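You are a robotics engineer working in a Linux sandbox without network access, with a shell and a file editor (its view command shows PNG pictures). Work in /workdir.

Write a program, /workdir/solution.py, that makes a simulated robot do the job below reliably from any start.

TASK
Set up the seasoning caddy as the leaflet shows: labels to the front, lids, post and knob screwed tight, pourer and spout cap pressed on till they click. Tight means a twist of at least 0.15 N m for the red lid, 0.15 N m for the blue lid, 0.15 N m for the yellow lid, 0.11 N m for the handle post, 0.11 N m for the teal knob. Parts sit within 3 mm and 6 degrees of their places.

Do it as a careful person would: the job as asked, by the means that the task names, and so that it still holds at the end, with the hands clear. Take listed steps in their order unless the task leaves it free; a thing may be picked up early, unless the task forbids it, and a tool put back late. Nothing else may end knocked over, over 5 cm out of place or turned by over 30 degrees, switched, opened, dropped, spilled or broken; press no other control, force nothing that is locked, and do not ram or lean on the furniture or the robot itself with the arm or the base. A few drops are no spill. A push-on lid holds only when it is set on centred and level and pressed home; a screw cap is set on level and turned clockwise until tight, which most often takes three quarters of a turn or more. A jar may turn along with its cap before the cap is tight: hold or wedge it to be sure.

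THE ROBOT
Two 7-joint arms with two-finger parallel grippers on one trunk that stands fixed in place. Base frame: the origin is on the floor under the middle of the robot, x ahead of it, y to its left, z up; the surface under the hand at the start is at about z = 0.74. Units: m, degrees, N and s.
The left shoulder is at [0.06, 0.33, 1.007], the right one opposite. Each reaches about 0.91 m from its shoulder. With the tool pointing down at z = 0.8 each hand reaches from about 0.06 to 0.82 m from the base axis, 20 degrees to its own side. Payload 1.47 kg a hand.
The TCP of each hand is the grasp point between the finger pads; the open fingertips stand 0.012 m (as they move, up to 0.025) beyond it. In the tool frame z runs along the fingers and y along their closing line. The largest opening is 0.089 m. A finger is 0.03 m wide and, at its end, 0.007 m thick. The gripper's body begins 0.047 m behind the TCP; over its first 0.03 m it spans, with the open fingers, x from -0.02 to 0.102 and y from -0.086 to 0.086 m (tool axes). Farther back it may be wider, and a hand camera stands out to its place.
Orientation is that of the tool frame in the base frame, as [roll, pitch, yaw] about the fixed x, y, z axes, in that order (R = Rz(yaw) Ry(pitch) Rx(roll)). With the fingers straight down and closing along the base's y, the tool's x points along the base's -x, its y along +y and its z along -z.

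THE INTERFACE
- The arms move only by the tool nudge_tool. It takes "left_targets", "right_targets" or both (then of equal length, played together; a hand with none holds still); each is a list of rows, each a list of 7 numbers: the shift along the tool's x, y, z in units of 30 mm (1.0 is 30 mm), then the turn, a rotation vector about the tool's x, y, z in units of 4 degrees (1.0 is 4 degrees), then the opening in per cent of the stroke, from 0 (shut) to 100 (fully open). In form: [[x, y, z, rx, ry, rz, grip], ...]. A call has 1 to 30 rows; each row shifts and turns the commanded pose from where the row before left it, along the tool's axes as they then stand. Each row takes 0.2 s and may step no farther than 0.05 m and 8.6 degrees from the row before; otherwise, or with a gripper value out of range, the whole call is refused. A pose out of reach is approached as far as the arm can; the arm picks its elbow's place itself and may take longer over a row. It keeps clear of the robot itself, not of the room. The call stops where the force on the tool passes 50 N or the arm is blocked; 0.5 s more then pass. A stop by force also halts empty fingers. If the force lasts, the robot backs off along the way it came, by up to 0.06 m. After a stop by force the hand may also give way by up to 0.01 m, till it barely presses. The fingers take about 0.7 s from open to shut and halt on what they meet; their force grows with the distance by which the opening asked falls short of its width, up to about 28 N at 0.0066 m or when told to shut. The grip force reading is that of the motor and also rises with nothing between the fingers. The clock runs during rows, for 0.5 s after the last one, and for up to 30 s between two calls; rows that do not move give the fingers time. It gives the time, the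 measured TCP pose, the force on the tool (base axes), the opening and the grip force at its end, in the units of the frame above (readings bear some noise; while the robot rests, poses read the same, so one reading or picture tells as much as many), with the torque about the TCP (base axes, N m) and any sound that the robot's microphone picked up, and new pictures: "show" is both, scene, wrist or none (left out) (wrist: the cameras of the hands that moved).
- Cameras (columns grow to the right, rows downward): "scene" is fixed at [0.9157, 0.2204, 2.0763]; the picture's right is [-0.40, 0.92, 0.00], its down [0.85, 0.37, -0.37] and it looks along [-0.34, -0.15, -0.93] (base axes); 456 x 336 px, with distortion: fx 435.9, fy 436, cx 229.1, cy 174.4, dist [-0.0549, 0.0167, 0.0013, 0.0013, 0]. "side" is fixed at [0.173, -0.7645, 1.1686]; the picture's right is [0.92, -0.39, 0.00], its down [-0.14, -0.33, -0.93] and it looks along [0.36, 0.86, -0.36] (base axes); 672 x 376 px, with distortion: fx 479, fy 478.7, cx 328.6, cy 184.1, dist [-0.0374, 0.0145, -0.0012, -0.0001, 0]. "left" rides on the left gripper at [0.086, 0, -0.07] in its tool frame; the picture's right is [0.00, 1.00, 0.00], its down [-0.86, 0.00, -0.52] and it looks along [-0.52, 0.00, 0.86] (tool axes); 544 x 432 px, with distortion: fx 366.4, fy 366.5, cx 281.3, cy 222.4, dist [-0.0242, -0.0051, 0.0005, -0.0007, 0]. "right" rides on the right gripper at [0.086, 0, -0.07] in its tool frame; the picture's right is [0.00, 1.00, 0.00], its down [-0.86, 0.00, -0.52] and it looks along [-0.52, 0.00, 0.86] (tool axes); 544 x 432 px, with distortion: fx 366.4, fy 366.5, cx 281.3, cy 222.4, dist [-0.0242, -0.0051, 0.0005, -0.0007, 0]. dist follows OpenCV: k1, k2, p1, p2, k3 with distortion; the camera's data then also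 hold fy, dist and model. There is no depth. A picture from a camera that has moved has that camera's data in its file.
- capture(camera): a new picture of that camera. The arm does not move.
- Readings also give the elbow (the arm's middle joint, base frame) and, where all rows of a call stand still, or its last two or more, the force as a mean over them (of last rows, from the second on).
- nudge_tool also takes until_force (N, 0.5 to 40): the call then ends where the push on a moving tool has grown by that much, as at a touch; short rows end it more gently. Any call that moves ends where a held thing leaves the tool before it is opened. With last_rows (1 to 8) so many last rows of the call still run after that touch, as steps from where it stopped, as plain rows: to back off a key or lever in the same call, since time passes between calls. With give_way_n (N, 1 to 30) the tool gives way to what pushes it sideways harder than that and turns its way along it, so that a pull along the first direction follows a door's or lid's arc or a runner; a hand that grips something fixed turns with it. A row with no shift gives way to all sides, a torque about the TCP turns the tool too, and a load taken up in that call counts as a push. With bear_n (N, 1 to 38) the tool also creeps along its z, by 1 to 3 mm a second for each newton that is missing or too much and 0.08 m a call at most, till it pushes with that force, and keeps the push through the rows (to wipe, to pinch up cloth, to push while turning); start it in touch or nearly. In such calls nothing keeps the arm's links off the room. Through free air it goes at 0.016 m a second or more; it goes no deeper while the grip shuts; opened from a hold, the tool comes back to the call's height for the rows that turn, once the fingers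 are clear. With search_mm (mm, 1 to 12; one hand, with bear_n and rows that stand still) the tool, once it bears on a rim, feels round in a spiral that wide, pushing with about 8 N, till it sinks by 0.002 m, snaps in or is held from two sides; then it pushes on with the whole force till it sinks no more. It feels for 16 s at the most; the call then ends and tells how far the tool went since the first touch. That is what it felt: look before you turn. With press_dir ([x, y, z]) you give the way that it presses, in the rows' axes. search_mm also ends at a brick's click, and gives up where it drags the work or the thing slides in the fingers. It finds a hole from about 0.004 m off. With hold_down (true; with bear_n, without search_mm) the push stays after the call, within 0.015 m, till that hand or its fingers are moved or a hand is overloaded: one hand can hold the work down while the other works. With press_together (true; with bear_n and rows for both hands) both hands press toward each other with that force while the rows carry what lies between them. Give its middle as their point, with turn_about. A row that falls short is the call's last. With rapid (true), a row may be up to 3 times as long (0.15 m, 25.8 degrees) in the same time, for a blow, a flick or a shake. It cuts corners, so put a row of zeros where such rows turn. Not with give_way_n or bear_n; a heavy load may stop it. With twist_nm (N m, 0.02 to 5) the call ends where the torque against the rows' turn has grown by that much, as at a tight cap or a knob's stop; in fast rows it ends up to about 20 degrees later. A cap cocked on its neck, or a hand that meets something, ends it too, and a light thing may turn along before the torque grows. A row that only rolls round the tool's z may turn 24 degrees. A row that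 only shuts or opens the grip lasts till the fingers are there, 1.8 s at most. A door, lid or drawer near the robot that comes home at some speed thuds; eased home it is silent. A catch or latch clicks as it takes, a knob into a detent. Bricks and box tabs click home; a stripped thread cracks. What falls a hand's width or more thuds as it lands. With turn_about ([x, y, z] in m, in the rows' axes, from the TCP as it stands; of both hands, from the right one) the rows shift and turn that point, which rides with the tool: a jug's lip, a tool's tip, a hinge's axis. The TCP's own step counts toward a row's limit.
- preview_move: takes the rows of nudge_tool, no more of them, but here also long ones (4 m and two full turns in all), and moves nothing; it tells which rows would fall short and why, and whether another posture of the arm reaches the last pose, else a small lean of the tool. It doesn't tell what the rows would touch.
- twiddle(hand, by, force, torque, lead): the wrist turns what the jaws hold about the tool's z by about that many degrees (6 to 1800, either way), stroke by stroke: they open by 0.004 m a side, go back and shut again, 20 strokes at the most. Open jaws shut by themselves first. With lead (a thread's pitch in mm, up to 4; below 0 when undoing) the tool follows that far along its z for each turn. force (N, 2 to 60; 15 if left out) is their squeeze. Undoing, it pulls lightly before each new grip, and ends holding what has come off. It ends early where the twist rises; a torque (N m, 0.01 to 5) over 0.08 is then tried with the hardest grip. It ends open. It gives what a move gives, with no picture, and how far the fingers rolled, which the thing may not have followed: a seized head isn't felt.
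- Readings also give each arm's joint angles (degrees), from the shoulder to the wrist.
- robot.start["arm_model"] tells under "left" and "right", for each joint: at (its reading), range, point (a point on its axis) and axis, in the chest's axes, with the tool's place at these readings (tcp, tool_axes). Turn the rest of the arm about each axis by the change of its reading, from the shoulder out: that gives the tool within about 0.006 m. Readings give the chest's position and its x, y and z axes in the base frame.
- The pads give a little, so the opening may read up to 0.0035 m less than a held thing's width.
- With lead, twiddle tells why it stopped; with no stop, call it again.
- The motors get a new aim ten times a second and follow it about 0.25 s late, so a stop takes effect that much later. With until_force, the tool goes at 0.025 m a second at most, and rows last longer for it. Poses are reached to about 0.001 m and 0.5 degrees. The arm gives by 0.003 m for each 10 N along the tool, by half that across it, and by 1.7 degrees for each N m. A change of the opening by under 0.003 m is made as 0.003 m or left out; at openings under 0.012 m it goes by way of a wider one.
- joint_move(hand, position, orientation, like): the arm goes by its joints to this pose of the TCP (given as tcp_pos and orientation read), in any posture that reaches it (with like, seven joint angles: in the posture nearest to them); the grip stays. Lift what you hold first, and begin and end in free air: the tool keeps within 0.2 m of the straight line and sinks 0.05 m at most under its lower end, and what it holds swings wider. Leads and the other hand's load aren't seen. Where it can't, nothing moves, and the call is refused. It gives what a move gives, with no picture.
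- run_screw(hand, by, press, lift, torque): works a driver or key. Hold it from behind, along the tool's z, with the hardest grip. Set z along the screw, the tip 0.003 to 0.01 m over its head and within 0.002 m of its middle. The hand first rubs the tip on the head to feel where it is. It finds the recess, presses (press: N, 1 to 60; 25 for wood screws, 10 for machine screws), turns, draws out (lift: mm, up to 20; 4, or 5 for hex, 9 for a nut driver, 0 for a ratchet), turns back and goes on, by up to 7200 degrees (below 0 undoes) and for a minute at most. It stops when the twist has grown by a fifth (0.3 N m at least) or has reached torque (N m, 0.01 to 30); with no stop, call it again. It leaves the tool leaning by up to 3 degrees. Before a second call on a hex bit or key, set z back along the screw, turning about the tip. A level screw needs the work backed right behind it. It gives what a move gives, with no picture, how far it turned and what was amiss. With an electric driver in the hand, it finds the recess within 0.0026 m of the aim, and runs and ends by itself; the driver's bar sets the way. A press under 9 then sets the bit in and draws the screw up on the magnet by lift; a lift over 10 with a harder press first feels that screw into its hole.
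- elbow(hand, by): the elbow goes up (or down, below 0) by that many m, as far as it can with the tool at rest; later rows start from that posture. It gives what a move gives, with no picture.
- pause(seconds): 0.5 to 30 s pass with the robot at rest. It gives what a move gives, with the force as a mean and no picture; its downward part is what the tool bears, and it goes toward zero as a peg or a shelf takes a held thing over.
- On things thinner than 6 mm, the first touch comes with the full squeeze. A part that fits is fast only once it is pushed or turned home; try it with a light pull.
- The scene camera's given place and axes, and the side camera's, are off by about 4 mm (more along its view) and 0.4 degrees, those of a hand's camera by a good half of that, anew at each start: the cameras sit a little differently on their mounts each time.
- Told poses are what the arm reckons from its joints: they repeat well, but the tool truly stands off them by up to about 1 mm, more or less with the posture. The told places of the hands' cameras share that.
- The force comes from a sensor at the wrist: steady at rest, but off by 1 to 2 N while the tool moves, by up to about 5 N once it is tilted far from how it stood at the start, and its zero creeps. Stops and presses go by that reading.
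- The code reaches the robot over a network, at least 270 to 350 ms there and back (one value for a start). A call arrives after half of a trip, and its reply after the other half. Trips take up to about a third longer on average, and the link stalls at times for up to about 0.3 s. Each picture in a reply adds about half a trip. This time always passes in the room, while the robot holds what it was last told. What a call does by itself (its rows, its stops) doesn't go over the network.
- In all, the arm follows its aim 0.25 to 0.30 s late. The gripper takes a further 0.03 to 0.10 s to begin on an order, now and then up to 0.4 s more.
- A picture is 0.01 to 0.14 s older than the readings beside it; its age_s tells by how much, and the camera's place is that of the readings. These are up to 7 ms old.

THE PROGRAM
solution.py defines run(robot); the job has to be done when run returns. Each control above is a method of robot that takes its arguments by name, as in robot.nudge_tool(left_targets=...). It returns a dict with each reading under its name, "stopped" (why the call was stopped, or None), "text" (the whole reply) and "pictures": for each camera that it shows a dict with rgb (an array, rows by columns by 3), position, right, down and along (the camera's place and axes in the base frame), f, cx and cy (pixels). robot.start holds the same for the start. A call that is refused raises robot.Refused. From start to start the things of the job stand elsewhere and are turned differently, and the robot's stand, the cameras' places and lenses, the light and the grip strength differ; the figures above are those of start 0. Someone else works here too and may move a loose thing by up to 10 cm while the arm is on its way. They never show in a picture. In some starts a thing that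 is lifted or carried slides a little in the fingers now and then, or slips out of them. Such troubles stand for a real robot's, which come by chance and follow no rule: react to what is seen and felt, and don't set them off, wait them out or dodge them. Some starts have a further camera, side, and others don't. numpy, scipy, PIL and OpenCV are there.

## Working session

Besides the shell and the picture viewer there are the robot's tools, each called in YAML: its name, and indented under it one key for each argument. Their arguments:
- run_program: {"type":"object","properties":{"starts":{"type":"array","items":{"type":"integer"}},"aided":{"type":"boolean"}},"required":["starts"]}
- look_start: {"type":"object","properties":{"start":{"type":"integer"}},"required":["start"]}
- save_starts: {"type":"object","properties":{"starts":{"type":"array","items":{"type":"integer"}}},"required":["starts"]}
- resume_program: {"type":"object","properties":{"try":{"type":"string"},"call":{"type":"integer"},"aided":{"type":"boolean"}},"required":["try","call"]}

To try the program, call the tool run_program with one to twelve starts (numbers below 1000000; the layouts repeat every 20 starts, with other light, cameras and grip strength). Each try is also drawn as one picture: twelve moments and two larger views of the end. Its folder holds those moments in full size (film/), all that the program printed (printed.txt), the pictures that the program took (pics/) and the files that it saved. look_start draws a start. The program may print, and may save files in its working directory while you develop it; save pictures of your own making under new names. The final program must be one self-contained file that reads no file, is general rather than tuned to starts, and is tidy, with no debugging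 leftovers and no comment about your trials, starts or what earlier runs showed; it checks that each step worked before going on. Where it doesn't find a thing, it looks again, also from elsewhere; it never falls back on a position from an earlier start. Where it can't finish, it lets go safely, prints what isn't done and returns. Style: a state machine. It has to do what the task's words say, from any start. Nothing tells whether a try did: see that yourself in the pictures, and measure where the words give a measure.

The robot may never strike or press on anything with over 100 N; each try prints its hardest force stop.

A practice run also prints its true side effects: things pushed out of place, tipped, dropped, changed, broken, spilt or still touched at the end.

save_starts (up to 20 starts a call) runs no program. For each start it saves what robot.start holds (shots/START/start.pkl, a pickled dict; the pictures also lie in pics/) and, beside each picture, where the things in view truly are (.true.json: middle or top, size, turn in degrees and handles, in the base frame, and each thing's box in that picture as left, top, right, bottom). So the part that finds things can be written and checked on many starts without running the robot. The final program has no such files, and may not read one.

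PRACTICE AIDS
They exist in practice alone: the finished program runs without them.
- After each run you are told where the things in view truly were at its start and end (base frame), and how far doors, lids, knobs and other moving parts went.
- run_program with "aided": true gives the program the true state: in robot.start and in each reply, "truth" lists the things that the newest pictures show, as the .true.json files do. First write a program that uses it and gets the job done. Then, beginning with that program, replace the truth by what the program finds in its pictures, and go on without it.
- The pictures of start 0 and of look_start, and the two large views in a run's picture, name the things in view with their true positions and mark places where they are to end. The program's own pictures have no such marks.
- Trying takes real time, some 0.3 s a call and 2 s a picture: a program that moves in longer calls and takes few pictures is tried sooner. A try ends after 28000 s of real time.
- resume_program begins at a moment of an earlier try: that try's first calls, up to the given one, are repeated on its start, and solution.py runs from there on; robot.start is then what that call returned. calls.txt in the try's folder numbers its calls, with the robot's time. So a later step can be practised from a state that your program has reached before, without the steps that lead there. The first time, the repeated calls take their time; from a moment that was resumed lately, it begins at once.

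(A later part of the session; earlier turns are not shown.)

```bash
cd /workdir; cat dev/p9_job.py
```

```text
class Job:
    """A state machine. Each state is a method that does one thing, checks it and gives the next state."""

    MOST_TRIES = 7
    TOUR_SHIFTS = ((0.1, 0.06), (-0.06, -0.07), (0.12, -0.1), (0, 0))

    def __init__(self, robot):
        self.body, self.scene = Body(robot), Scene()
        self.planner = Planner(self.body, self.scene)
        self.pilot = Pilot(self.body, self.planner)
        self.todo = leaflet()
        self.tours = self.troubles = 0
        # The part in work, the hand that works on it, and that hand's stance and opening for the next touch.
        self.part = self.hand = self.stance = self.opening = None
        # Where the part is to be set down if that isn't on its base, and where it was taken from.
        self.spot = self.origin = None
        # Its edges as they showed between the fingers, and the degrees by which it has been turned on its thread.
        self.edges, self.turned = None, 0.0

    def run(self):
        state = self.survey
        while state:
            try:
                state = state()
            except Trouble as trouble:
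                print(f"Trouble in '{state.__name__}': {trouble}")
                self.troubles += 1
                state = self.recover if self.troubles < 25 else self.give_up

    @property
    def step(self):
        return next(step for step in self.todo if step.kind == self.part.kind)

    @property
    def base(self):
        return self.scene.of(self.step.base)[0]

    @property
    def hold(self):
        """The part's pose in the frame of the tool that holds it, or None."""
        load = self.pilot.loads.get(self.hand)
        return load and load[1]

    def goal(self):
        side = label_sides(self.part)[0] if self.part.kind in POCKETS else 0
        return self.base.pose @ self.step.place @ standing([0, 0, 0], -90 * side)

    def survey(self):
        """Tours the table with both cameras and finds the things on it."""
        views = []
        for hand in HANDS:
            self.pilot.park(hand)
        for hand in HANDS[::-1]:
            self.body.set_opening(hand, WIDE)
            views += self.body.cameras[hand].calibrate([self.body.look(hand)] + self.pilot.tour(hand))
        self.scene.measure_table(views)
        self.scene.find(views)
        self.scene.verify(views)
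        self.scene.fill(0.28)
        self.scene.carve(views)
        self.tours = 1
        return self.choose

    def choose(self):
        """Picks the next part in the leaflet's order; within one number, the one nearest to its place."""
        if not self.todo:
            return self.finish
        steps = [step for step in self.todo if step.number == self.todo[0].number]
        if self.scene.lost or {"caddy", *(step.kind for step in steps)} & set(self.scene.missing()):
            return self.search
        if self.part in self.scene.things and (self.hold is not None or self.part.base):
            self.step.tries += 1
        else:
            def effort(step, thing):
                place = self.scene.of(step.base)[0].pose @ step.place
                return step.tries + np.linalg.norm(thing.middle - place[:3, 3])

            step, self.part = min(((step, thing) for step in steps for thing in self.scene.of(step.kind)
                                   if thing.base is None), key=lambda pair: effort(*pair))
            self.todo.sort(key=lambda other: other is not step)
            step.tries += 1
        if self.step.tries > self.MOST_TRIES:
            return self.give_up
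        if self.hold is not None:
            return self.carry
        if self.part.base:
            return self.come_over if self.step.pitch or self.step.pressed else self.check
        return self.inspect

    def search(self):
        """Looks round the place where a thing was lost, or else over the whole table from new places."""
        if self.scene.lost:
            thing = self.scene.lost[0]
            views = self.pilot.overlook(thing.middle)
            self.scene.lost.remove(thing)
            if thing.kind == "caddy":
                self.scene.follow_caddy(thing, views)
            self.scene.verify(views, self.part if self.hold is not None else None)
            self.scene.find(views, thing.middle[:2] - 0.17, thing.middle[:2] + 0.17, toppled=True)
        elif self.tours > 2 * len(self.TOUR_SHIFTS):
            return self.give_up
        else:
            shift = self.TOUR_SHIFTS[self.tours % len(self.TOUR_SHIFTS) - 1]
            views = [view for hand in HANDS for view in self.pilot.tour(hand, shift)]
            self.tours += 1
            self.scene.verify(views)
            self.scene.find(views, toppled=True)
        self.scene.carve(views)
        return self.choose

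    def inspect(self):
        """Looks closely at what tells how the part is turned: a label, the spoon's bowl or the cap's bore."""
        part = self.part
        if part.kind in POCKETS:
            for side in label_sides(part):
                if len(label_sides(part)) > 1 and side in label_sides(part):
                    self.look_for_label(side)
        elif part.kind == "spoon" and not part.inspected and not part.lies:
            part.inspected = self.look_at_bowl()
        elif part.kind == "cap" and not part.inspected:
            ways = [unit(UP + end * part.pose[:3, 2]) for end in (1, -1)] if part.lies else [UP]
            for view in self.pilot.peek(part.middle, [part.middle + far * way for way in ways for far in (0.15, 0.2)]):
                self.scene.verify([view])
                if part in self.scene.things and is_end_for_end(part, view):
                    part.pose = part.flipped()
                    self.scene.refit(part, [view])
                part.inspected = True
        return self.choose if self.scene.lost else self.plan

    def look_for_label(self, side):
        frame = side_of(self.part, side)
        ways = [unit([aside, -out, 1]) for out in (0.65, 0.95) for aside in (0, 0.45, -0.45)]
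        eyes = [eye for eye in outward(frame, 0.26 * np.array(ways)) if not any(
            prism.hides(inward(thing.pose, eye), inward(thing.pose, frame[None, :3, 3] - 0.018 * UP), 0.012)[0]
            for thing in self.scene.without(self.part) for prism in thing.shape.solids)]
        views = self.pilot.peek(frame[:3, 3], eyes)
        self.scene.verify(views)
        if self.part.base:
            read_label(self.part, views, self.scene.without(self.part))

    def look_at_bowl(self):
        """Takes the spoon's pose from a look from straight above, and tells whether that worked."""
        bowl = outward(self.part.pose, 0.1 * UP)
        for view in self.pilot.peek(bowl, [bowl + far * UP for far in (0.15, 0.19)]):
            self.scene.verify([view], self.part)
            T, support = sight_bowl(self.part, view)
            if support > 0.5:
                self.part.pose = T
                return True
            if not self.part.base:
                self.scene.lose(self.part)
        return False

    def plan(self):
        """Finds a way to take the part to its place, if need be by way of a free spot on the table."""
        part, step = self.part, self.step
        task = part, self.goal(), step.sunk, bool(step.pitch)
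        unread = part.kind in POCKETS and len(label_sides(part)) > 1
        direct = None if unread else self.planner.transfer(*task)
        transfer = direct or self.planner.relay(*task)
        if not transfer:
            views = self.pilot.overlook(part.middle)
            self.scene.verify(views)
            self.scene.carve(views)
            raise Trouble(f"no way to take the {part.kind} to its place")
        self.hand, self.opening, self.stance = transfer.hand, transfer.opening, transfer.pick
        self.spot = None if direct else transfer.goal
        return self.approach

    def come_over(self):
        """Finds a stance on the axis of a part that sits on its base, to screw it or to press it on."""
        part, options = self.part, []
        for hand in HANDS:
            if self.step.pressed:
                top = pose((part.shape.high[2] + fingertips(0)) * UP, pointing_down(0))
                tools = [part.pose @ standing([0, 0, 0], yaw) @ top for yaw in turns_of(part.kind)]
                found = [(WIDE / 2, stance) for stance in self.planner.stances(
                    hand, tools, 0, self.scene.without(part, part.base), (0.035, 0.02))]
            else:
                found = self.planner.picks(hand, part, grasps(part.kind)[0][1], turns_of(part.kind))
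            options += [(stance.cost + self.body.is_home(hand), hand, opening, stance) for opening, stance in found]
        if not options:
            raise Trouble(f"no hand gets over the {part.kind}")
        _, self.hand, self.opening, self.stance = min(options, key=lambda option: option[0])
        return self.approach

    def approach(self):
        """Comes down to hover over the part, looking on the way, and lines the hand up with it."""
        body, hand, part = self.body, self.hand, self.part
        kind, grasp = part.kind, np.linalg.solve(part.pose, self.stance.tool)
        down = self.pilot.set_out(hand, self.stance.q, self.opening)
        if not down:
            raise Trouble(f"no clear way to the {kind}")
        for corners in ([], down):
            body.glide(hand, corners)
            view = body.look(hand)
            self.scene.verify([view])
            if self.scene.lost or part.kind != kind:
                return self.recover
        if self.scene.refit(part, [view]) < UNSURE and not part.base:
            self.scene.lose(part)
            return self.recover
        self.stance = self.stance._replace(tool=part.pose @ grasp)
        body.glide(hand, [raised(self.stance.tool, self.stance.rise)])
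        if part.base and self.step.pressed:
            return self.press
        if body.lower(hand, self.stance.rise, self.stance.rise - 0.004) and (
                body.tool(hand) - self.stance.tool)[2, 3] > 0.002:
            raise Trouble(f"the fingers met something on their way down to the {kind}")
        return self.screw if part.base else self.grasp

    def is_gripped(self):
        return -0.005 < self.body.opening(self.hand) - width_of(self.part.kind) < 0.003

    def grasp(self):
        """Shuts the fingers on the part and lifts it."""
        body, hand, part = self.body, self.hand, self.part
        body.set_opening(hand, 0)
        if not self.is_gripped():
            body.set_opening(hand, self.opening)
            part.inspected = False
            raise Trouble(f"the fingers don't have the {part.kind} by its width")
        view = body.look(hand)
        hold, self.origin = np.linalg.solve(view.tool, part.pose), part.pose
        hold[1, 3] -= outward(hold, GRIPS[part.kind][1] / 1000 * UP)[1]
        self.edges = imprint(part.shape, view.tool @ hold, view, self.scene.without(part))
        self.pilot.loads[hand] = part, hold
        body.glide(hand, [raised(view.tool, self.stance.rise)], 0.01)
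        return self.carry

    def measure_hold(self, view):
        """Sees whether the part has slid in the fingers, by its edges as they showed when it was taken.

        Gives how far it has moved since the last look."""
        part, axis = self.part, view.tool[:3, 1]
        if not self.is_gripped():
            raise Trouble(f"the {part.kind} has left the fingers")
        part.pose = before = view.tool @ self.hold
        slides = np.array([[*UP, 0, 0, 0], [*np.cross(axis, UP), 0, 0, 0],
                           [*np.cross(axis, (before - view.tool)[:3, 3]), *axis]])
        needed = None
        for free in ((0.0003, 0.0003, 0.002), (0.016, 0.0005, 0.005), (0.016, 0.008, 0.2)) if self.edges else ():
            T, support = fit(lambda at: [Outline(view, at, *self.edges)], before, slides * np.array(free)[:, None])
            if needed is None or support > needed:
                part.pose, needed = T if needed else before, max(0.38, 1.2 * support + 0.05)
        self.pilot.loads[self.hand] = part, np.linalg.solve(view.tool, part.pose)
        if part.kind in POCKETS:
            read_label(part, [view], self.scene.without(part))
        return np.linalg.norm(outward(part.pose, part.shape.wire) - outward(before, part.shape.wire), axis=1).max()

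    def carry(self):
        """Takes the part to hover over its place or, if it can't go there as it is held, over the table."""
        first = [] if self.spot is None else [self.spot]
        spots = self.planner.rests(self.part, yaw_of(self.goal()))
        for spot in itertools.chain(first or [None], spots, [self.origin, raised(self.origin, 0.008)]):
            goal, sunk = (self.goal(), self.step.sunk) if spot is None else (spot, 0.0)
            for stance in self.planner.places(self.hand, self.part, self.hold, goal, sunk)[:3]:
                if self.pilot.travel(self.hand, stance.q):
                    self.stance, self.spot = stance, spot
                    return self.seat if spot is None else self.set_down
        raise Trouble(f"no way on with the {self.part.kind}")

    def set_down(self):
        """Lowers the part till it stands on the table, and lets go."""
        body, hand, part = self.body, self.hand, self.part
        if self.measure_hold(body.look(hand)) > 0.003:
            return self.carry
        body.lower(hand, self.stance.rise + 0.006, self.stance.rise - 0.006)
        part.pose = pose([*(body.tool(hand) @ self.hold)[:2, 3], self.spot[2, 3]], self.spot[:3, :3])
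        self.let_go()
        self.scene.verify([body.look(hand)])
        return self.choose

    def let_go(self):
        self.body.set_opening(self.hand, width_of(self.part.kind) + PLAY)
        self.pilot.loads[self.hand] = None
        top = outward(self.part.pose, self.part.shape.wire)[:, 2].max()
        tips = outward(self.body.tool(self.hand), gripper(self.body.opening(self.hand)).wire)[:, 2].min()
        self.pilot.rise(self.hand, top - tips + 0.03)

    def seat(self):
        """Lines the part up with its base by one picture of both, and sets it in."""
        body, hand, part, step, base = self.body, self.hand, self.part, self.step, self.base
        place = np.linalg.solve(base.pose, self.stance.tool @ self.hold)
        view = body.look(hand)
        slid = self.measure_hold(view)
        self.scene.verify([view], part)
        if self.scene.lost:
            return self.recover
        if slid > 0.003:
            return self.carry
        if base.base:
            self.scene.refit(self.scene.top_of(base), [view], 0.004)
        tool = base.pose @ place @ np.linalg.inv(self.hold)
        body.glide(hand, [raised(tool, self.stance.rise)])
        body.heard = ""
        if body.insert(hand, raised(tool, step.rest), step.sunk - step.rest) > 0.0028:
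            self.measure_hold(body.look(hand))
        off = (body.tool(hand) @ self.hold - self.goal())[:3, 3]
        if off[2] > step.rest + 0.0035 or np.linalg.norm(off[:2]) > 0.008:
            raise Trouble(f"the {part.kind} doesn't go into the {base.kind}")
        part.base, part.pose, self.turned = base, raised(self.goal(), step.rest), 0.0
        if step.pitch and self.hold[2, 2] < -math.cos(math.radians(2.5)) and abs(self.hold[0, 3]) < 0.002:
            self.pilot.loads[hand] = None
            return self.screw
        self.let_go()
        if step.pressed and "snap" in body.heard:
            return self.tick_off
        return self.come_over if step.pitch or step.pressed else self.check

    def screw(self):
        """Turns the part clockwise till it stops. One that stops at once sits askew on its thread."""
        for _ in range(4):
            stopped, turned = self.body.twiddle(self.hand, 1080, self.step.pitch)
            self.turned += turned
            if stopped:
                return self.tighten if self.turned > 200 else self.unscrew
        self.part.base, self.part.pose = None, raised(self.goal(), self.step.rest)
        raise Trouble(f"the {self.part.kind} turns without getting tight")

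    def tighten(self):
        """Twists on in small steps, reading the torque at rest, till it is well above what is asked."""
        body, hand, wanted = self.body, self.hand, self.step.torque
        tool = body.tool(hand)
        if self.planner.glides(hand, body.joints(hand), [tool @ standing([0, 0, 0], 30)]) is None:
            body.glide(hand, [tool @ standing([0, 0, 0], -35)])
        idle, torque, turned = body.twist(hand), 0.0, 0.0
        body.set_opening(hand, 0)
        while torque < wanted and turned < 30:
            degrees = np.clip((wanted - torque) / 0.25, 0.4, 1.3)
            body.nudge(hand, np.radians([[0, 0, 0, 0, 0, degrees], [0] * 6, [0] * 6]))
            torque, turned = max(torque, body.twist(hand) - idle), turned + degrees
        self.part.pose = self.goal()
        self.let_go()
        if torque < 0.65 * wanted:
            raise Trouble(f"the {self.part.kind} took only {torque:.2f} N m")
        return self.tick_off

    def press(self):
        """Presses on the part's top with the shut fingertips, harder and harder, till it clicks."""
        body, hand = self.body, self.hand
        body.set_opening(hand, 0)
        body.heard = ""
        if not body.lower(hand, self.stance.rise + 0.006, self.stance.rise - 0.006):
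            raise Trouble(f"the fingertips don't meet the {self.part.kind}")
        for force in (15, 22, 30, 38):
            if "snap" not in body.heard:
                body.hold_still(hand, 8, bear_n=force, give_way_n=2)
        if "snap" not in body.heard:
            body.follow(hand, between(body.tool(hand), raised(body.tool(hand), -0.016), 0.001), until_force=40)
        self.pilot.rise(hand, 0.045)
        body.set_opening(hand, WIDE / 2)
        if "snap" not in body.heard and self.step.tries < 3:
            raise Trouble(f"the {self.part.kind} didn't click")
        return self.tick_off if "snap" in body.heard else self.check

    def is_in_place(self, views):
        part = self.part
        if self.base.kind == "caddy":
            self.scene.refit(self.base, views, 0.003)
        part.pose = self.goal()
        return bool(views) and self.scene.refit(part, views, 0.003) > SURE

    def check(self):
        """Looks whether the part sits in its place, and turned as it should be."""
        part, base, right = self.part, self.base, True
        eyes = part.middle + 0.2 * unit(UP + 0.5 * heading(np.arange(0, 360, 60)))
        if not (self.look_at_bowl() if part.kind == "spoon" else self.is_in_place([self.body.look(self.hand)])
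                or self.is_in_place(self.pilot.peek(part.middle, eyes))):
            part.base = None
            self.scene.lose(part)
            raise Trouble(f"the {part.kind} isn't on the {base.kind}")
        if part.kind in POCKETS:
            side = label_sides(part)[0]
            if part.bars[side] < 0.15:
                self.look_for_label(side)
            right = label_sides(part)[0] == side
        if part.kind == "spoon":
            right = abs(wrap(yaw_of(part.pose) - yaw_of(base.pose))) < 4
        if right:
            return self.tick_off
        print(f"The {part.kind} is turned the wrong way, so it is taken out again.")
        part.base = None
        return self.choose

    def tick_off(self):
        print(f"Done: {self.step.name}.")
        self.part.pose = self.part.pose if self.part.kind in POCKETS else self.goal()
        self.todo.remove(self.step)
        self.part = None
        return self.choose

    def unscrew(self):
        """Frees a part that has jammed on its thread, to set it on anew."""
        self.body.twiddle(self.hand, -self.turned - 120, self.step.pitch)
        self.part.base, self.part.pose, self.spot = None, raised(self.goal(), self.step.rest), None
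        self.step.tries += 1
        return self.grasp if self.step.tries <= self.MOST_TRIES else self.recover

    def recover(self):
        """Notes a part that has left the fingers, and takes the hand up out of the way."""
        if self.tours == 0:
            return self.survey
        if self.hold is not None:
            self.body.hold_still(self.hand, 4)
            self.part.pose = self.body.tool(self.hand) @ self.hold
            if not self.is_gripped():
                self.pilot.loads[self.hand] = None
                self.scene.lose(self.part)
        for hand in HANDS:
            if not self.body.is_home(hand):
                if not self.pilot.loads[hand] and self.body.grips[hand] == 0 and self.body.opening(hand) > 0.005:
                    self.body.set_opening(hand, self.body.opening(hand) + PLAY)
                self.pilot.rise(hand, np.clip(TABLE + 0.22 - self.body.tool(hand)[2, 3], 0.02, 0.08))
        return self.choose

    def give_up(self):
        """Sets down what is held, where that can be done, and says what is left."""
        try:
            if self.hold is not None:
                self.spot = self.origin
                while self.carry() == self.set_down and self.set_down() == self.carry:
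                    pass
        except Trouble as trouble:
            print(f"Could not set the {self.part.kind} down: {trouble}")
        return self.finish

    def finish(self):
        """Takes both hands out of the way, and reports."""
        for hand in HANDS:
            try:
                self.pilot.park(hand)
            except Trouble as trouble:
                print(f"The {hand} hand stays where it is: {trouble}")
        print("Not done: " + ", ".join(step.name for step in self.todo) + "." if self.todo else "The caddy is set up.")


def run(robot):
    Job(robot).run()
```

```bash
cd /workdir; cat dev/p7_body.py dev/p8_steps.py
```

```text
class Trouble(Exception):
    """A move didn't go as it should."""


class Body:
    """The robot's two arms: their latest readings, and the simple things that they do."""

    def __init__(self, robot):
        self.robot, self.state = robot, robot.start
        self.arms = {hand: Arm(robot.start, hand) for hand in HANDS}
        self.grips = {hand: 100 * min(1.0, self.opening(hand) / WIDE) for hand in HANDS}
        self.cameras = {hand: Camera(robot.start["pictures"][hand], self.tool(hand)) for hand in HANDS}
        self.homes = {hand: self.home_joints(hand) for hand in HANDS}
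        self.heard = ""

    def home_joints(self, hand):
        q, lean = self.arms[hand].postures(HOMES[hand][:3, 3], HOMES[hand][:3, :3])
        return q[np.argmin(np.abs(lean) + np.abs(q[:, [0, 2, 4]]).sum(axis=1) / 10)]

    def tool(self, hand):
        R = Rotation.from_euler("xyz", self.state[f"{hand}_orientation"], degrees=True).as_matrix()
        return pose(self.state[f"{hand}_tcp_pos"], R)

    def joints(self, hand):
        return np.array(self.state[f"{hand}_joint angles"], float)

    def is_home(self, hand):
        return np.abs(self.tool(hand) - HOMES[hand]).max() < 0.03

    def opening(self, hand):
        return self.state[f"{hand}_opening"]

    def force(self, hand):
        return np.array(self.state[f"{hand}_ft_force"])

    def twist(self, hand):
        return self.state[f"{hand}_moment"][2]

    def call(self, control, **arguments):
        """Gives why the call was stopped, or an empty text."""
        try:
            self.state = getattr(self.robot, control)(**arguments)
        except self.robot.Refused as refusal:
            raise Trouble(f"{control} was refused: {refusal}") from refusal
        self.heard += "".join(line for line in self.state["text"].splitlines() if line.startswith("heard"))
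        return self.state["stopped"] or ""

    def nudge(self, hand, moves, **options):
        """Plays rows of shifts (m) and turns (radians) along the tool's axes. Gives why they were stopped."""
        rows = [[*(move[:3] / 0.03).tolist(), *(np.degrees(move[3:]) / 4).tolist(), self.grips[hand]] for move in moves]
        for first in range(0, len(rows), 30):
            stopped = self.call("nudge_tool", **{f"{hand}_targets": rows[first:first + 30]}, **options)
            if stopped:
                return stopped
        return ""

    def hold_still(self, hand, rows, **options):
        return self.nudge(hand, np.zeros((rows, 6)), **options)

    def follow(self, hand, poses, **options):
        steps = [np.linalg.solve(a, b) for a, b in zip([self.tool(hand)] + poses, poses)]
        return self.nudge(hand, [np.r_[T[:3, 3], rotvec(T[:3, :3])] for T in steps], **options)

    def glide(self, hand, corners, step=0.02):
        """Goes straight through these tool poses, halting briefly at each, and makes up for a miss at the end."""
        for _ in range(3):
            poses, last = [], self.tool(hand)
            for corner in corners:
                if np.abs(corner - last).max() > 2e-4:
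                    poses, last = poses + between(last, corner, step) + [corner], corner
            stopped, corners = self.follow(hand, poses), corners[-1:]
            miss = np.linalg.norm((self.tool(hand) - last)[:3, 3])
            if stopped or miss < 0.0012:
                break
        if stopped or miss > 0.005:
            raise Trouble(stopped or "the hand fell short of its aim")

    def swing(self, hand, q):
        tool = self.arms[hand].tool_at(q)
        angles = Rotation.from_matrix(tool[:3, :3]).as_euler("xyz", degrees=True)
        stopped = self.call("joint_move", hand=hand, position=tool[:3, 3].tolist(), orientation=angles.tolist(),
                            like=q.tolist())
        if stopped:
            raise Trouble(stopped)

    def lower(self, hand, depth, gently_from=0.0, force=4.0):
        """Goes straight down by `depth`, slowly from some depth on, and tells whether a touch ended it."""
        start = self.tool(hand)
        slow, end = raised(start, -np.clip(gently_from, 0, depth)), raised(start, -depth)
        stopped = self.follow(hand, between(start, slow, 0.005) + between(slow, end, 0.002), until_force=force)
        if stopped and "as much as was asked" not in stopped:
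            raise Trouble(stopped)
        return bool(stopped)

    def insert(self, hand, end, depth):
        """Goes down to a pose that lies `depth` inside a seat, feeling for the way in. Gives the height left."""
        down = (-end[2, :3]).tolist()

        def height():
            return (self.tool(hand) - end)[2, 3]

        self.lower(hand, height() + 0.004, height() - depth - 0.003, 5)
        for _ in range(3):
            before = height()
            if before < 0.0015:
                break
            self.hold_still(hand, 5, bear_n=7, give_way_n=2, press_dir=down)
            if height() > before - 0.001:
                if height() > 0.0028:
                    self.hold_still(hand, 3, bear_n=10, search_mm=5, press_dir=down)
                if height() > before - 0.002:
                    break
        return height()

    def twiddle(self, hand, degrees, pitch):
        """Turns what is between the fingers by strokes. Gives whether a rising twist ended it, and how far it went."""
        stopped = self.call("twiddle", hand=hand, by=degrees, force=28, torque=0.25, lead=math.copysign(pitch, degrees))
        self.grips[hand] = 100 * min(1.0, self.opening(hand) / WIDE)
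        return "twist" in stopped, abs(self.state["fingers rolled"])

    def set_opening(self, hand, opening):
        grip = 100 * min(1.0, opening / WIDE)
        if abs(grip - self.grips[hand]) > 0.5 or abs(opening - self.opening(hand)) > 0.003:
            self.grips[hand] = grip
            self.hold_still(hand, 1)

    def look(self, hand):
        self.hold_still(hand, 1, show="wrist")
        return View(self.state["pictures"][hand], self.tool(hand), self.opening(hand), self.cameras[hand])


class Pilot:
    """Takes one arm at a time, with what its hand holds, along the planner's ways."""

    # Where each camera looks on a tour of the table: x, y, and the hand's yaw and pitch.
    TOURS = {"right": ((0.35, -0.18, 0, 8), (0.62, -0.18, 0, 20), (0.48, -0.22, 90, 15), (0.48, -0.05, -80, 5),
                       (0.26, -0.4, 0, 0)),
             "left": ((0.48, 0.1, -80, 15), (0.5, 0.4, -90, -5), (0.62, 0.27, 0, 20), (0.35, 0.25, 0, 8),
                      (0.45, 0.24, 20, -8), (0.48, 0.33, 80, 25))}

    def __init__(self, body, planner):
        self.body, self.planner = body, planner
        self.loads = dict.fromkeys(HANDS)

    def free_hands(self):
        return [hand for hand in HANDS if not self.loads[hand]]

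    def rise(self, hand, by):
        """Goes straight up by that much, or by as much of it as the arm can."""
        for share in (1, 0.7, 0.45, 0.2):
            top = raised(self.body.tool(hand), share * by)
            if self.planner.glides(hand, self.body.joints(hand), [top]) is not None:
                self.body.glide(hand, [top])
                return

    def set_out(self, hand, q, opening=None):
        """Goes to the top of the way to a posture. Gives the corners down from there, or None if there is no way."""
        body, load = self.body, self.loads[hand]
        route = self.planner.route(hand, body.joints(hand), q, opening or body.opening(hand), load)
        if not route:
            return None
        if q is not body.homes[hand]:
            self.park(other_hand(hand))
        up, halts, down = route
        body.glide(hand, up)
        if opening:
            body.set_opening(hand, opening)
        for halt in halts:
            body.swing(hand, halt)
        return down

    def travel(self, hand, q, opening=None):
        """Goes to a posture, and tells whether there was a way."""
        down = self.set_out(hand, q, opening)
        if down:
            self.body.glide(hand, down)
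        if self.loads[hand]:
            thing, hold = self.loads[hand]
            thing.pose = self.body.tool(hand) @ hold
        return bool(down)

    def park(self, hand):
        if not self.body.is_home(hand) and not self.travel(hand, self.body.homes[hand]):
            raise Trouble(f"the {hand} arm has no clear way back")

    def peek(self, target, eyes):
        """A list with a view of a point from one of these places, empty if no camera gets there."""
        for hand, stance in self.planner.lookouts(self.free_hands(), target, eyes)[:4]:
            if self.travel(hand, stance.q, WIDE):
                return [self.body.look(hand)]
        return []

    def overlook(self, point):
        """Views of the table round a point, from three sides."""
        target = point * [1, 1, 0] + TABLE * UP
        return [view for yaw in (180, 300, 60) for view in self.peek(
            target, [target + 0.35 * unit(UP + 0.3 * heading(yaw + by)) for by in (0, -45, 45)])]

    def tour(self, hand, shift=(0, 0)):
        """Views of a hand's side of the table."""
        views = []
        for x, y, yaw, pitch in self.TOURS[hand]:
            R = pointing_down(yaw, pitch)
            tool = pose([x + shift[0], y + shift[1], TABLE] - R @ (0.42 * unit([-0.364, 0, 1]) + CAMERA_PLACE), R)
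            stance = self.planner.stance(hand, tool, WIDE, self.planner.scene.without())
            if stance and self.travel(hand, stance.q, WIDE):
                views.append(self.body.look(hand))
        return views


class Step:
    """One part's place in the leaflet, under that number. Lengths are given in mm.

    `place` is where it ends on its base; it sinks `sunk` into that, and comes to `rest` that far above its
    place before it is screwed (at that `pitch`, to that `torque` in N m) or pressed on."""

    def __init__(self, number, kind, base, place, sunk, rest=0.0, pitch=None, torque=None, pressed=False):
        self.number, self.kind, self.base = number, kind, base
        self.pitch, self.torque, self.pressed = pitch, torque, pressed
        self.place, self.sunk, self.rest = pose(np.array(place) / 1000), sunk / 1000, rest / 1000
        self.name = f"{kind} on the {base}"
        self.tries = 0


def leaflet():
    return [*(Step(2, kind, "caddy", (x, 0, 10), 20) for kind, (x, _) in POCKETS.items()),
            *(Step(3, "sifter", shaker, (0, 0, 78), 8) for shaker in CONTENTS),
            *(Step(4, POCKETS[shaker][1] + " lid", shaker, (0, 0, 75), 20, 4.5, 4.0, 0.36) for shaker in CONTENTS),
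            Step(5, "pourer", "cruet", (0, 0, 100), 12, 1, pressed=True),
            Step(6, "cap", "pourer", (0, 0, 24), 14, 2, pressed=True),
            Step(7, "post", "caddy", (0, 20, 30), 14, 6, 1.25, 0.3),
            Step(8, "knob", "post", (0, 0, 130), 12, 9, 1.25, 0.3),
            Step(9, "spoon", "caddy", (0, -34, 30), 28)]
```

```bash
cd /workdir; cat dev/p3_kinds.py dev/p4_vision.py
```

```text
TABLE = 0.74
POCKETS = {"garlic": (-125, "red"), "salt": (-55, "blue"), "pepper": (55, "yellow"), "cruet": (125, "green")}
# Redness and blueness against the table, and the range of brightness against it, all on a log scale.
COLOURS = {"table": (0.0, 0.0, -0.2, 0.15), "red": (0.85, 0.08, -1.4, -0.2), "blue": (-0.28, 0.48, -1.35, -0.2),
           "yellow": (0.16, -0.75, -1.15, 0.05), "green": (-0.45, -0.25, -1.35, -0.3),
           "teal": (-0.75, 0.12, -1.3, 0.05), "wood": (0.19, -0.29, -1.1, 0.0), "black": (-0.02, 0.11, -3.0, -0.8),
           "white": (-0.045, 0.11, -0.4, 0.5), "glass": (-0.08, 0.09, -0.4, 0.35), "tan": (0.06, -0.08, -0.75, 0.0),
           "garlic": (0.065, -0.125, -0.7, 0.2), "salt": (-0.04, 0.1, -0.5, 0.45),
           "pepper": (-0.02, 0.04, -1.1, -0.3), "sauce": (0.09, 0.02, -1.2, -0.45)}
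# What each shaker's contents look like through its mouth, on the same scales.
CONTENTS = {"garlic": (0.04, -0.06, -0.39), "salt": (-0.06, 0.13, -0.18), "pepper": (-0.04, 0.08, -0.65)}


def shaker(contents):
    return Shape(Prism(0, 4, 21), Prism(4, 65.8, 22.65, 3.5, colour=contents, edges="bst"),
                 Prism(65.8, 85.5, 17.75, edges="st"), Prism(85.5, 85.5, 18.7, colour="glass"),
                 Prism(85.2, 85.2, 14.6, edges="t"), Prism(85.6, 85.6, 11, colour=contents))


def lid(colour):
    return Shape(Prism(0, 22.5, 21.9, colour=colour, edges="bst"))


SHAPES = {
    "caddy": Shape(Prism(0, 29.4, (159.8, 54.8), 2, colour="wood", edges="t"), Prism(30, 44, 4, at=(0, 20)),
                   Prism(30, 57.4, 11, at=(0, -34), edges="t"),
                   *(mark for x, colour in POCKETS.values() for mark in (
                       Prism(29.2, 29.2, 24, 0, (x, 0), edges="t"), Prism(30, 30, (25, 11), 0, (x, -41), colour, "t"),
                       Prism(30, 30, (22, 6.4), 0, (x, -41), edges="t")))),
    "garlic": shaker("garlic"), "salt": shaker("salt"), "pepper": shaker("pepper"),
    "cruet": Shape(Prism(0, 2.5, 21), Prism(2.5, 77.5, 22.55, 5, colour="sauce", edges="bst"),
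                   Prism(77.5, 94, 15, colour="sauce"), Prism(94, 110, 12.15, colour="tan", edges="st"),
                   Prism(110, 112, 8.5, edges="t")),
    "post": Shape(Prism(0, 129.8, 12.45, colour="wood", edges="bst"), Prism(130, 142, 4, edges="s")),
    "spoon": Shape(Prism(0, 87, 4.5, colour="teal", edges="s"),
                   Prism(-1, 5.7, 13.6, at=(0, 100), colour="teal", edges="t", facing_front=True)),
    "knob": Shape(Prism(0, 17, 13.1, colour="teal", edges="bs"), Prism(17.5, 29.3, 20.4, colour="teal", edges="bs"),
                  Prism(29.3, 33.8, 16.6, colour="teal", edges="t")),
    "pourer": Shape(Prism(0, 16.7, 15.9, colour="green", edges="bst"), Prism(16.7, 38, 4.5, edges="s")),
    "red lid": lid("red"), "blue lid": lid("blue"), "yellow lid": lid("yellow"),
    "sifter": Shape(Prism(0, 7.5, 14), Prism(7.5, 15, 17.5, colour="white", edges="bs"),
                    Prism(15, 17, 16.2, colour="white", edges="t"), Prism(17, 17, 1.6, edges="t")),
    "cap": Shape(Prism(0, 18.8, 8.8, colour="black", edges="bst"), Prism(18.8, 22, 6, colour="black", edges="t")),
}
# The turn about its own axis after which a thing's shape is the same again; the others are round.
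PERIODS = {"caddy": 360, "spoon": 360, **dict.fromkeys(POCKETS, 90)}


def resting(kind, lean=0.0):
    """A kind's pose on the table, upright or leaning over by that many degrees."""
    shape, R = SHAPES[kind], turn([1, 0, 0], lean)
    in_block = 0.005 * (kind == "spoon" and lean == 0)
    return pose([*-(R @ shape.middle)[:2], TABLE + in_block - (shape.wire @ R[2]).min()], R)


class Thing:
    def __init__(self, kind, T):
        self.kind, self.shape, self.pose = kind, SHAPES[kind], T
        self.base, self.inspected = None, False
        # For each side of a bottle: how clearly a label's bars showed on it, and how squarely it was seen.
        self.bars, self.sights = np.zeros(4), np.zeros(4)
        # Its label's hue, and the weighted sum of the tints seen in its mouth, followed by the sum of the weights.
        self.label_hue, self.mouth = np.zeros(2), np.array([0, 0, 0, 1e-9])

    @property
    def middle(self):
        return outward(self.pose, self.shape.middle)

    @property
    def lies(self):
        return 45 < tilt_of(self.pose) < 135

    def flipped(self):
        """Its pose with its two ends changed over."""
        return self.pose @ pose(self.shape.high[2] * UP, turn([1, 0, 0], 180.0))

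    def overlaps(self, other):
        return self.shape.gap(self.pose, other.shape, other.pose, 0.005) < -0.003 or np.linalg.norm(
            self.middle - other.middle) < 0.015


TINT = np.array([[1, -1, 0], [0, -1, 1], [1 / 3, 1 / 3, 1 / 3]], np.float32)
CAMERA_PLACE = np.array([0.086, 0, -0.07])
# Straight pieces of a wide open finger's outline as the camera sees it, in mm along the tool's axes.
FINGER_OUTLINE = np.array([[(11.0, 44.4, 11.15), (-9.0, 44.4, 11.15)], [(-14.95, 44.4, 7.0), (-14.95, 44.4, -9.0)],
                           [(13.95, 48.0, 11.75), (13.95, 51.5, 11.75)], [(13.95, 52.45, 11.0), (13.95, 52.45, -1.0)],
                           [(13.95, 53.4, -7.0), (13.95, 53.4, -16.0)]])


def sample(image, uv):
    """The picture's values at any array of pixel places."""
    flat = np.resize(uv.reshape(-1, 2).astype(np.float32), (uv.size // 1024 + 1, 512, 2))
    values = cv2.remap(image, flat, None, cv2.INTER_LINEAR, borderMode=cv2.BORDER_REPLICATE)
    return values.reshape(-1, *image.shape[2:])[:uv.size // 2].reshape(*uv.shape[:-1], *image.shape[2:])


def table_in(image, hue, widths):
    """The table's hue in a picture, sought from a guess, with a coarse map of tints and of where it shows."""
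    small = cv2.resize(np.log(image + 8) @ TINT.T, None, fx=0.125, fy=0.125, interpolation=cv2.INTER_AREA)
    rough = np.abs(small[..., 2] - cv2.medianBlur(small[..., 2], 5))
    for width in widths:
        weight = np.exp(-np.sum((small[..., :2] - hue) ** 2, axis=2) / (2 * width ** 2) - (rough / 0.04) ** 2)
        weight = np.float32(weight * (small[..., 2] > 3.9) + 1e-9)
        hue = np.average(small[..., :2].reshape(-1, 2), axis=0, weights=weight.ravel())
    return hue, small, weight


def tints(image, hue):
    """Redness, blueness and brightness of each pixel against the table round it, on a log scale."""
    _, small, weight = table_in(image, hue, (0.03,))
    table = np.r_[hue, np.average(small[..., 2], weights=weight)]
    for blur, amount in ((10, [0.02, 0.02, 1e-3]), (3, [0.3, 0.3, 0.02])):
        table = (cv2.GaussianBlur(weight[..., None] * small, (0, 0), blur) + amount * table) / (
            cv2.GaussianBlur(weight, (0, 0), blur)[..., None] + amount)
    return np.log(image + 8) @ TINT.T - cv2.resize(np.float32(table), image.shape[1::-1])


def likeness(tint, colour):
    """How well tints fit a colour, from 0 to 1; cameras differ in how strong they make it."""
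    hue, (darkest, brightest) = np.array(COLOURS[colour][:2], np.float32), COLOURS[colour][2:]
    strength = np.clip(tint[..., :2] @ hue / (hue @ hue + 1e-9), 0.55, 1.4)
    spread = 0.03 + 0.12 * np.linalg.norm(hue)
    off = np.maximum(np.maximum(darkest - tint[..., 2], tint[..., 2] - brightest), 0) / 0.15
    like = np.exp(-0.5 * (np.sum((tint[..., :2] - strength[..., None] * hue) ** 2, axis=-1) / spread ** 2 + off ** 2))
    return like if colour == "table" else like * (1 - likeness(tint, "table"))


def twisted(T, twist):
    """A pose shifted, and turned about its own origin, along the base's axes."""
    return pose(T[:3, 3] + twist[:3], Rotation.from_rotvec(twist[3:]).as_matrix() @ T[:3, :3])


def aimed(eye, target, yaw):
    """A tool pose, turned as near to `yaw` as it can be, whose camera sees a target from this place."""
    R = pointing_down(yaw)
    ray, wanted = R @ unit([-0.42, 0, 1]), unit(target - eye)
    axis = unit(np.cross(ray, wanted))
    R = turn(axis, angle_about(axis, ray, wanted)) @ R
    return pose(eye - R @ CAMERA_PLACE, R)


def told_mount(picture, tool):
    axes = Rotation.from_matrix(np.array([picture["right"], picture["down"], picture["along"]]).T)
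    return np.linalg.solve(tool, pose(picture["position"], axes.as_matrix()))


class Camera:
    """What is known of a hand's camera: its mount on the tool, and the hue that it gives the table."""

    def __init__(self, picture, tool):
        self.mount, self.hue = told_mount(picture, tool), np.array([0.07, -0.16])

    def calibrate(self, views):
        """Takes both from views over the table with the fingers wide open, and gives these views anew."""
        told = np.array([told_mount(view.picture, view.tool) for view in views])
        self.mount = pose(told[:, :3, 3].mean(axis=0), Rotation.from_matrix(told[:, :3, :3]).mean().as_matrix())
        self.hue = np.median([table_in(view.image, self.hue, (0.08, 0.05, 0.03, 0.03))[0] for view in views], axis=0)
        view = View(views[0].picture, pose(), views[0].opening, self)
        view.image = np.mean([view.image for view in views], axis=0)
        ends = np.vstack([FINGER_OUTLINE, FINGER_OUTLINE * [1, -1, 1]]) / 1000
        points = np.linspace(ends[:, 0], ends[:, 1], 10).reshape(-1, 3)
        tangents = np.tile(unit(ends[:, 1] - ends[:, 0]), (10, 1))
        free = np.diag([0.008, 0.006, 0.008, 0.004, 0.004, 0.004])
        seen_at, support = fit(lambda T: [Outline(view, T, points, tangents)], pose(), free)
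        if support > 0.5:
            self.mount = np.linalg.solve(seen_at, self.mount)
        return [View(view.picture, view.tool, view.opening, self) for view in views]


class View:
    """A picture of a hand's camera, with the tool's pose and the fingers' opening."""

    def __init__(self, picture, tool, opening, camera):
        self.picture, self.tool, self.opening = picture, tool, opening
        self.frame = tool @ camera.mount
        self.eye = self.frame[:3, 3]
        self.focus = np.array([picture["f"], picture.get("fy", picture["f"])])
        self.centre = np.array([picture["cx"], picture["cy"]])
        self.lens = picture.get("dist", np.zeros(5))
        self.image = cv2.GaussianBlur(picture["rgb"].astype(np.float32), (0, 0), 0.7)
        self.size = np.array(self.image.shape[1::-1])
        self.tint = tints(self.image, camera.hue)
        self.likeness = functools.lru_cache(maxsize=2)(functools.partial(likeness, self.tint))
        self.drawn = None, None

    def project(self, points):
        local = inward(self.frame, points)
        x, y = np.moveaxis(np.clip(local[..., :2] / np.maximum(local[..., 2:], 1e-3), -1.5, 1.5), -1, 0)
        k1, k2, p1, p2, k3 = self.lens
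        r = x * x + y * y
        scale = 1 + r * (k1 + r * (k2 + r * k3)) + 2 * p1 * y + 2 * p2 * x
        return np.stack([x * scale + p2 * r, y * scale + p1 * r], -1) * self.focus + self.centre

    def frames(self, uv, border=3):
        return ((uv > border) & (uv < self.size - 1 - border)).all(axis=-1)

    def depths(self, things):
        """For each pixel, the distance beyond which the fingers or one of these things hide everything."""
        state = [thing.pose.tobytes() for thing in things]
        if self.drawn[0] == state:
            return self.drawn[1]
        depth = np.full(self.size[::-1], np.inf, np.float32)
        self.drawn = state, depth
        parts = [(np.linalg.norm(wire - self.eye, axis=1).max(), wire)
                 for shape, T in [(gripper(self.opening), self.tool)] + [(t.shape, t.pose) for t in things]
                 for wire in (outward(T, prism.wire) for prism in shape.in_sight)]
        for far, wire in sorted(parts, key=lambda part: -part[0]):
            hull = cv2.convexHull(np.rint(self.project(wire)).astype(np.int32))
            cv2.fillConvexPoly(depth, hull, float(far))
            cv2.polylines(depth, [hull], True, float(far), 7)
        return depth

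    def pixels(self, points):
        """Each point's row and column, and whether it is in the picture."""
        uv = self.project(points)
        column, row = np.moveaxis(np.clip(np.rint(uv), 0, self.size - 1).astype(int), -1, 0)
        return (row, column), self.frames(uv)

    def plainly_shows(self, points, things):
        """Each point's pixel, and whether the point lies before the fingers and all of these things."""
        at, inside = self.pixels(points)
        return at, inside & (self.depths(things)[at] > np.linalg.norm(points - self.eye, axis=-1))

    def shows(self, points, shape, T, others):
        """Which of a placed shape's points are in the picture and hidden by nothing."""
        seen = self.frames(self.project(points))
        way = outward(T, shape.middle) - self.eye
        for other, at, grown in [(shape, T, -0.0004), (gripper(self.opening), self.tool, 0.002)] + [
                (thing.shape, thing.pose, 0.002) for thing in others]:
            middle = outward(at, other.middle) - self.eye
            aside = middle - way * np.clip(middle @ way / (way @ way), 0, 1)
            if not seen.any() or np.linalg.norm(aside) > shape.radius + other.radius:
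                continue
            eye, local = inward(at, self.eye), inward(at, points)
            for prism in other.in_sight:
                seen &= ~prism.hides(eye, local, grown)
        return seen


class Outline:
    """Edges that a body at T should show in a view, and how they move in it with the body."""

    def __init__(self, view, T, points, tangents):
        self.view, self.points, self.tangents = view, outward(T, points), tangents
        self.uv = view.project(self.points)
        slopes = (view.project(self.points[:, None] + 1e-4 * np.eye(3)) - self.uv[:, None]) / 1e-4
        along = np.einsum("ni,nij->nj", tangents @ T[:3, :3].T, slopes)
        self.normals = unit(along[:, ::-1] * [1, -1])
        self.push = np.einsum("nij,nj->ni", slopes, self.normals)
        self.motion = np.c_[self.push, np.cross(self.points - T[:3, 3], self.push)]
        self.length = np.minimum(np.linalg.norm(along, axis=1) * EDGE_SPACING / 2.5, 1)

    def contrast(self, reach):
        """The steps in colour across each edge, every half pixel to `reach` pixels either side."""
        offsets = np.arange(-2 * reach - 1, 2 * reach + 2) / 2
        line = sample(self.view.image, self.uv[:, None] + offsets[:, None] * self.normals[:, None])
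        middle = line[:, 2 * reach - 3:2 * reach + 6].mean(axis=(1, 2))
        return np.linalg.norm(line[:, 2:] - line[:, :-2], axis=2) / (middle[:, None] + 25)

    def offsets(self, reach):
        """How many pixels away the nearest clear edge lies, and how clear it is, from 0 to 1."""
        step = self.contrast(reach + 1)
        before, here, after = step[:, :-2], step[:, 1:-1], step[:, 2:]
        places = np.arange(-2 * reach - 1, 2 * reach + 2) / 2 + 0.25 * (after - before) / np.maximum(
            2 * here - before - after, 1e-6)
        clear = np.where((here >= before) & (here > after), here ** 2 / (here ** 2 + FAINT ** 2), 0)
        best = np.argmax(clear * np.sqrt(here) / (1 + (places / reach) ** 2), axis=1)[:, None]
        return np.clip(np.take_along_axis(places, best, 1)[:, 0], -9, 9), np.take_along_axis(clear, best, 1)[:, 0]

    def measure(self, reach=2):
        """The offsets, and the weight that each deserves."""
        offsets, clear = self.offsets(reach)
        return offsets, self.length * clear / (1 + (offsets / (0.45 * reach)) ** 2) ** 2


def outlines(shape, T, views, others):
    found = []
    for view in views:
        if view.frames(view.project(outward(T, shape.middle)), -1500 * shape.radius):
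            eye = inward(T, view.eye)
            points, tangents = (np.vstack(a) for a in zip(*(p.edge_points(eye) for p in shape.prisms if p.edges)))
            seen = view.shows(outward(T, points), shape, T, others)
            if seen.any():
                found.append(Outline(view, T, points[seen], tangents[seen]))
    return found


def imprint(shape, T, view, others):
    """A placed shape's clear edges just where a view shows them, as points and directions in the shape's frame."""
    for outline in outlines(shape, T, [view], others):
        offsets, clear = outline.offsets(3)
        points = outline.points + outline.push * (offsets / dot(outline.push, outline.push))[:, None]
        kept = (clear > 0.4) & (np.abs(offsets) < 3)
        if kept.any():
            return inward(T, points[kept]), outline.tangents[kept]
    return None


def fit(outlines_at, T, free):
    """Moves a body till its edges lie on those seen. `free` holds the twists by which it may be off at most.

    Gives the pose and the share of its edges that the pictures bear out."""
    found = outlines_at(T)
    if not found:
        return T, 0.0
    motion = np.vstack([o.motion for o in found]) @ free.T
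    spans = np.abs(motion).max(axis=0)
    reach = int(min(spans.sum(), 60)) + 3
    step = np.vstack([np.sqrt(np.minimum(o.contrast(reach), 0.4)) * o.length[:, None] for o in found])
    pitch = max(1.0, (np.prod(2 * spans[spans > 3] + 1) / 6000) ** (1 / max(np.sum(spans > 3), 1)))
    grid = np.stack(np.meshgrid(*(np.linspace(-1, 1, 2 * math.ceil(s / pitch) + 1) if s > 3 else 0.0
                                  for s in spans)), -1)
    grid, some = grid.reshape(-1, len(free)), np.arange(0, len(step), 1 + len(step) // 500)
    columns = np.clip(np.rint(2 * (grid @ motion[some].T + reach)), 0, 4 * reach).astype(int)
    amount = grid[np.argmax(step[some, columns].sum(axis=1) * (1 - 0.02 * dot(grid, grid)))]
    for reach in (4, 3, 2, 2):
        found = outlines_at(twisted(T, amount @ free))
        if not found:
            return T, 0.0
        motion = np.vstack([o.motion for o in found]) @ free.T
        offsets, weights = (np.concatenate(a) for a in zip(*(o.measure(reach) for o in found)))
        amount = amount + np.linalg.solve((motion.T * weights) @ motion + np.eye(len(free)),
                                          (motion.T * weights) @ offsets - amount)
    return twisted(T, amount @ free), weights.sum() / max(sum(o.length.sum() for o in found), 12)


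def on_table(shift, degrees=0.0):
    """The twists of a thing that stays on the table."""
    return np.diag([shift, shift, 0, 0, 0, math.radians(degrees)])[[0, 1, 5] if degrees else [0, 1]]


def agreement(shape, T, views, others):
    """How well the pictures show a placed shape's colours, from 0 to 1, and how many times over they show it."""
    shares, shown = [], []
    for prism, points, normals in shape.paint:
        points, total, like = outward(T, points), 0.0, 0.0
        for view in views:
            facing = dot(normals @ T[:3, :3].T, unit(view.eye - points))
            weight = facing * (facing > 0.2) * view.shows(points, shape, T, others)
            like += weight @ likeness(sample(view.tint, view.project(points)), prism.colour)
            total += weight.sum()
        if total > 1:
            shares.append(like / total)
        shown.append(total / len(points))
    return np.mean(shares) if shares else 0.0, np.mean(shown)


def colour_layers(shape, rest):
    """Level cuts through a resting shape: colour, height, points inside and points just outside."""
    layers = []
    for prism, points, normals in shape.paint:
        wire, top = outward(rest, prism.wire), outward(rest, points[normals @ rest[2, :3] > 0.6])
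        hull = cv2.convexHull(wire[:, :2].astype(np.float32))[:, 0]
        rim = np.linspace(hull, np.roll(hull, 1, axis=0), 4).reshape(-1, 2)
        centre = (hull.min(axis=0) + hull.max(axis=0)) / 2
        around = rim + 0.007 * unit(rim - centre)
        if len(top) > 2:
            layers.append((prism.colour, top[:, 2].mean(), top[:, :2], around))
        for z in np.arange(wire[:, 2].min() + 0.015, wire[:, 2].max() - 0.025, 0.04):
            layers.append((prism.colour, z, centre + 0.7 * (rim - centre), around))
    return layers


def likely_places(kind, rest, views, others, low, high, count):
    """The poses on the table between two corners at which a kind's colours show best from above."""
    cell, shape = 0.003, SHAPES[kind]
    rest = pose([*-outward(rest, shape.middle)[:2], 0]) @ rest
    margin = math.ceil(shape.radius / cell) + 4
    xs, ys = (np.arange(a - margin * cell, b + margin * cell, cell) for a, b in zip(low, high))
    layers, maps = colour_layers(shape, rest), []
    for colour, z, _, _ in layers:
        grid = np.stack(np.broadcast_arrays(xs[:, None], ys, z), -1)
        maps.append(colour_map(colour, grid, views, others))
    period = PERIODS.get(kind, 1) if rest[2, 2] > 0.5 else 360
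    yaws, scores = np.arange(0.0, period, np.clip(0.6 / shape.radius, 3, 15)), []
    for yaw in yaws:
        score = 0.0
        for like, (_, _, inside, around) in zip(maps, layers):
            kernel = np.zeros((2 * margin + 1,) * 2, np.float32)
            for points, weight in ((inside, 1.0), (around, -0.8)):
                cells = np.rint(points @ turn(UP, yaw)[:2, :2].T / cell).astype(int) + margin
                np.add.at(kernel, tuple(cells.T), weight / len(points))
            score = score + cv2.filter2D(like, -1, kernel)
        scores.append(score[margin:-margin, margin:-margin] / len(layers))
    best, places = np.max(scores, axis=0), []
    while len(places) < count and best.max() > 0.08:
        i, j = np.unravel_index(best.argmax(), best.shape)
        yaw = yaws[np.argmax([score[i, j] for score in scores])]
        places.append((best[i, j], standing([xs[i + margin], ys[j + margin], 0], yaw) @ rest))
        best[max(i - 7, 0):i + 8, max(j - 7, 0):j + 8] = 0
    return places


def colour_map(colour, points, views, others):
    """How much each point shows a colour, over the views that have it in plain sight."""
    like, seen = 0.0, 0.5
    for view in views:
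        at, free = view.plainly_shows(points, others)
        like, seen = like + free * view.likeness(colour)[at], seen + free
    return np.float32(like / seen)
```

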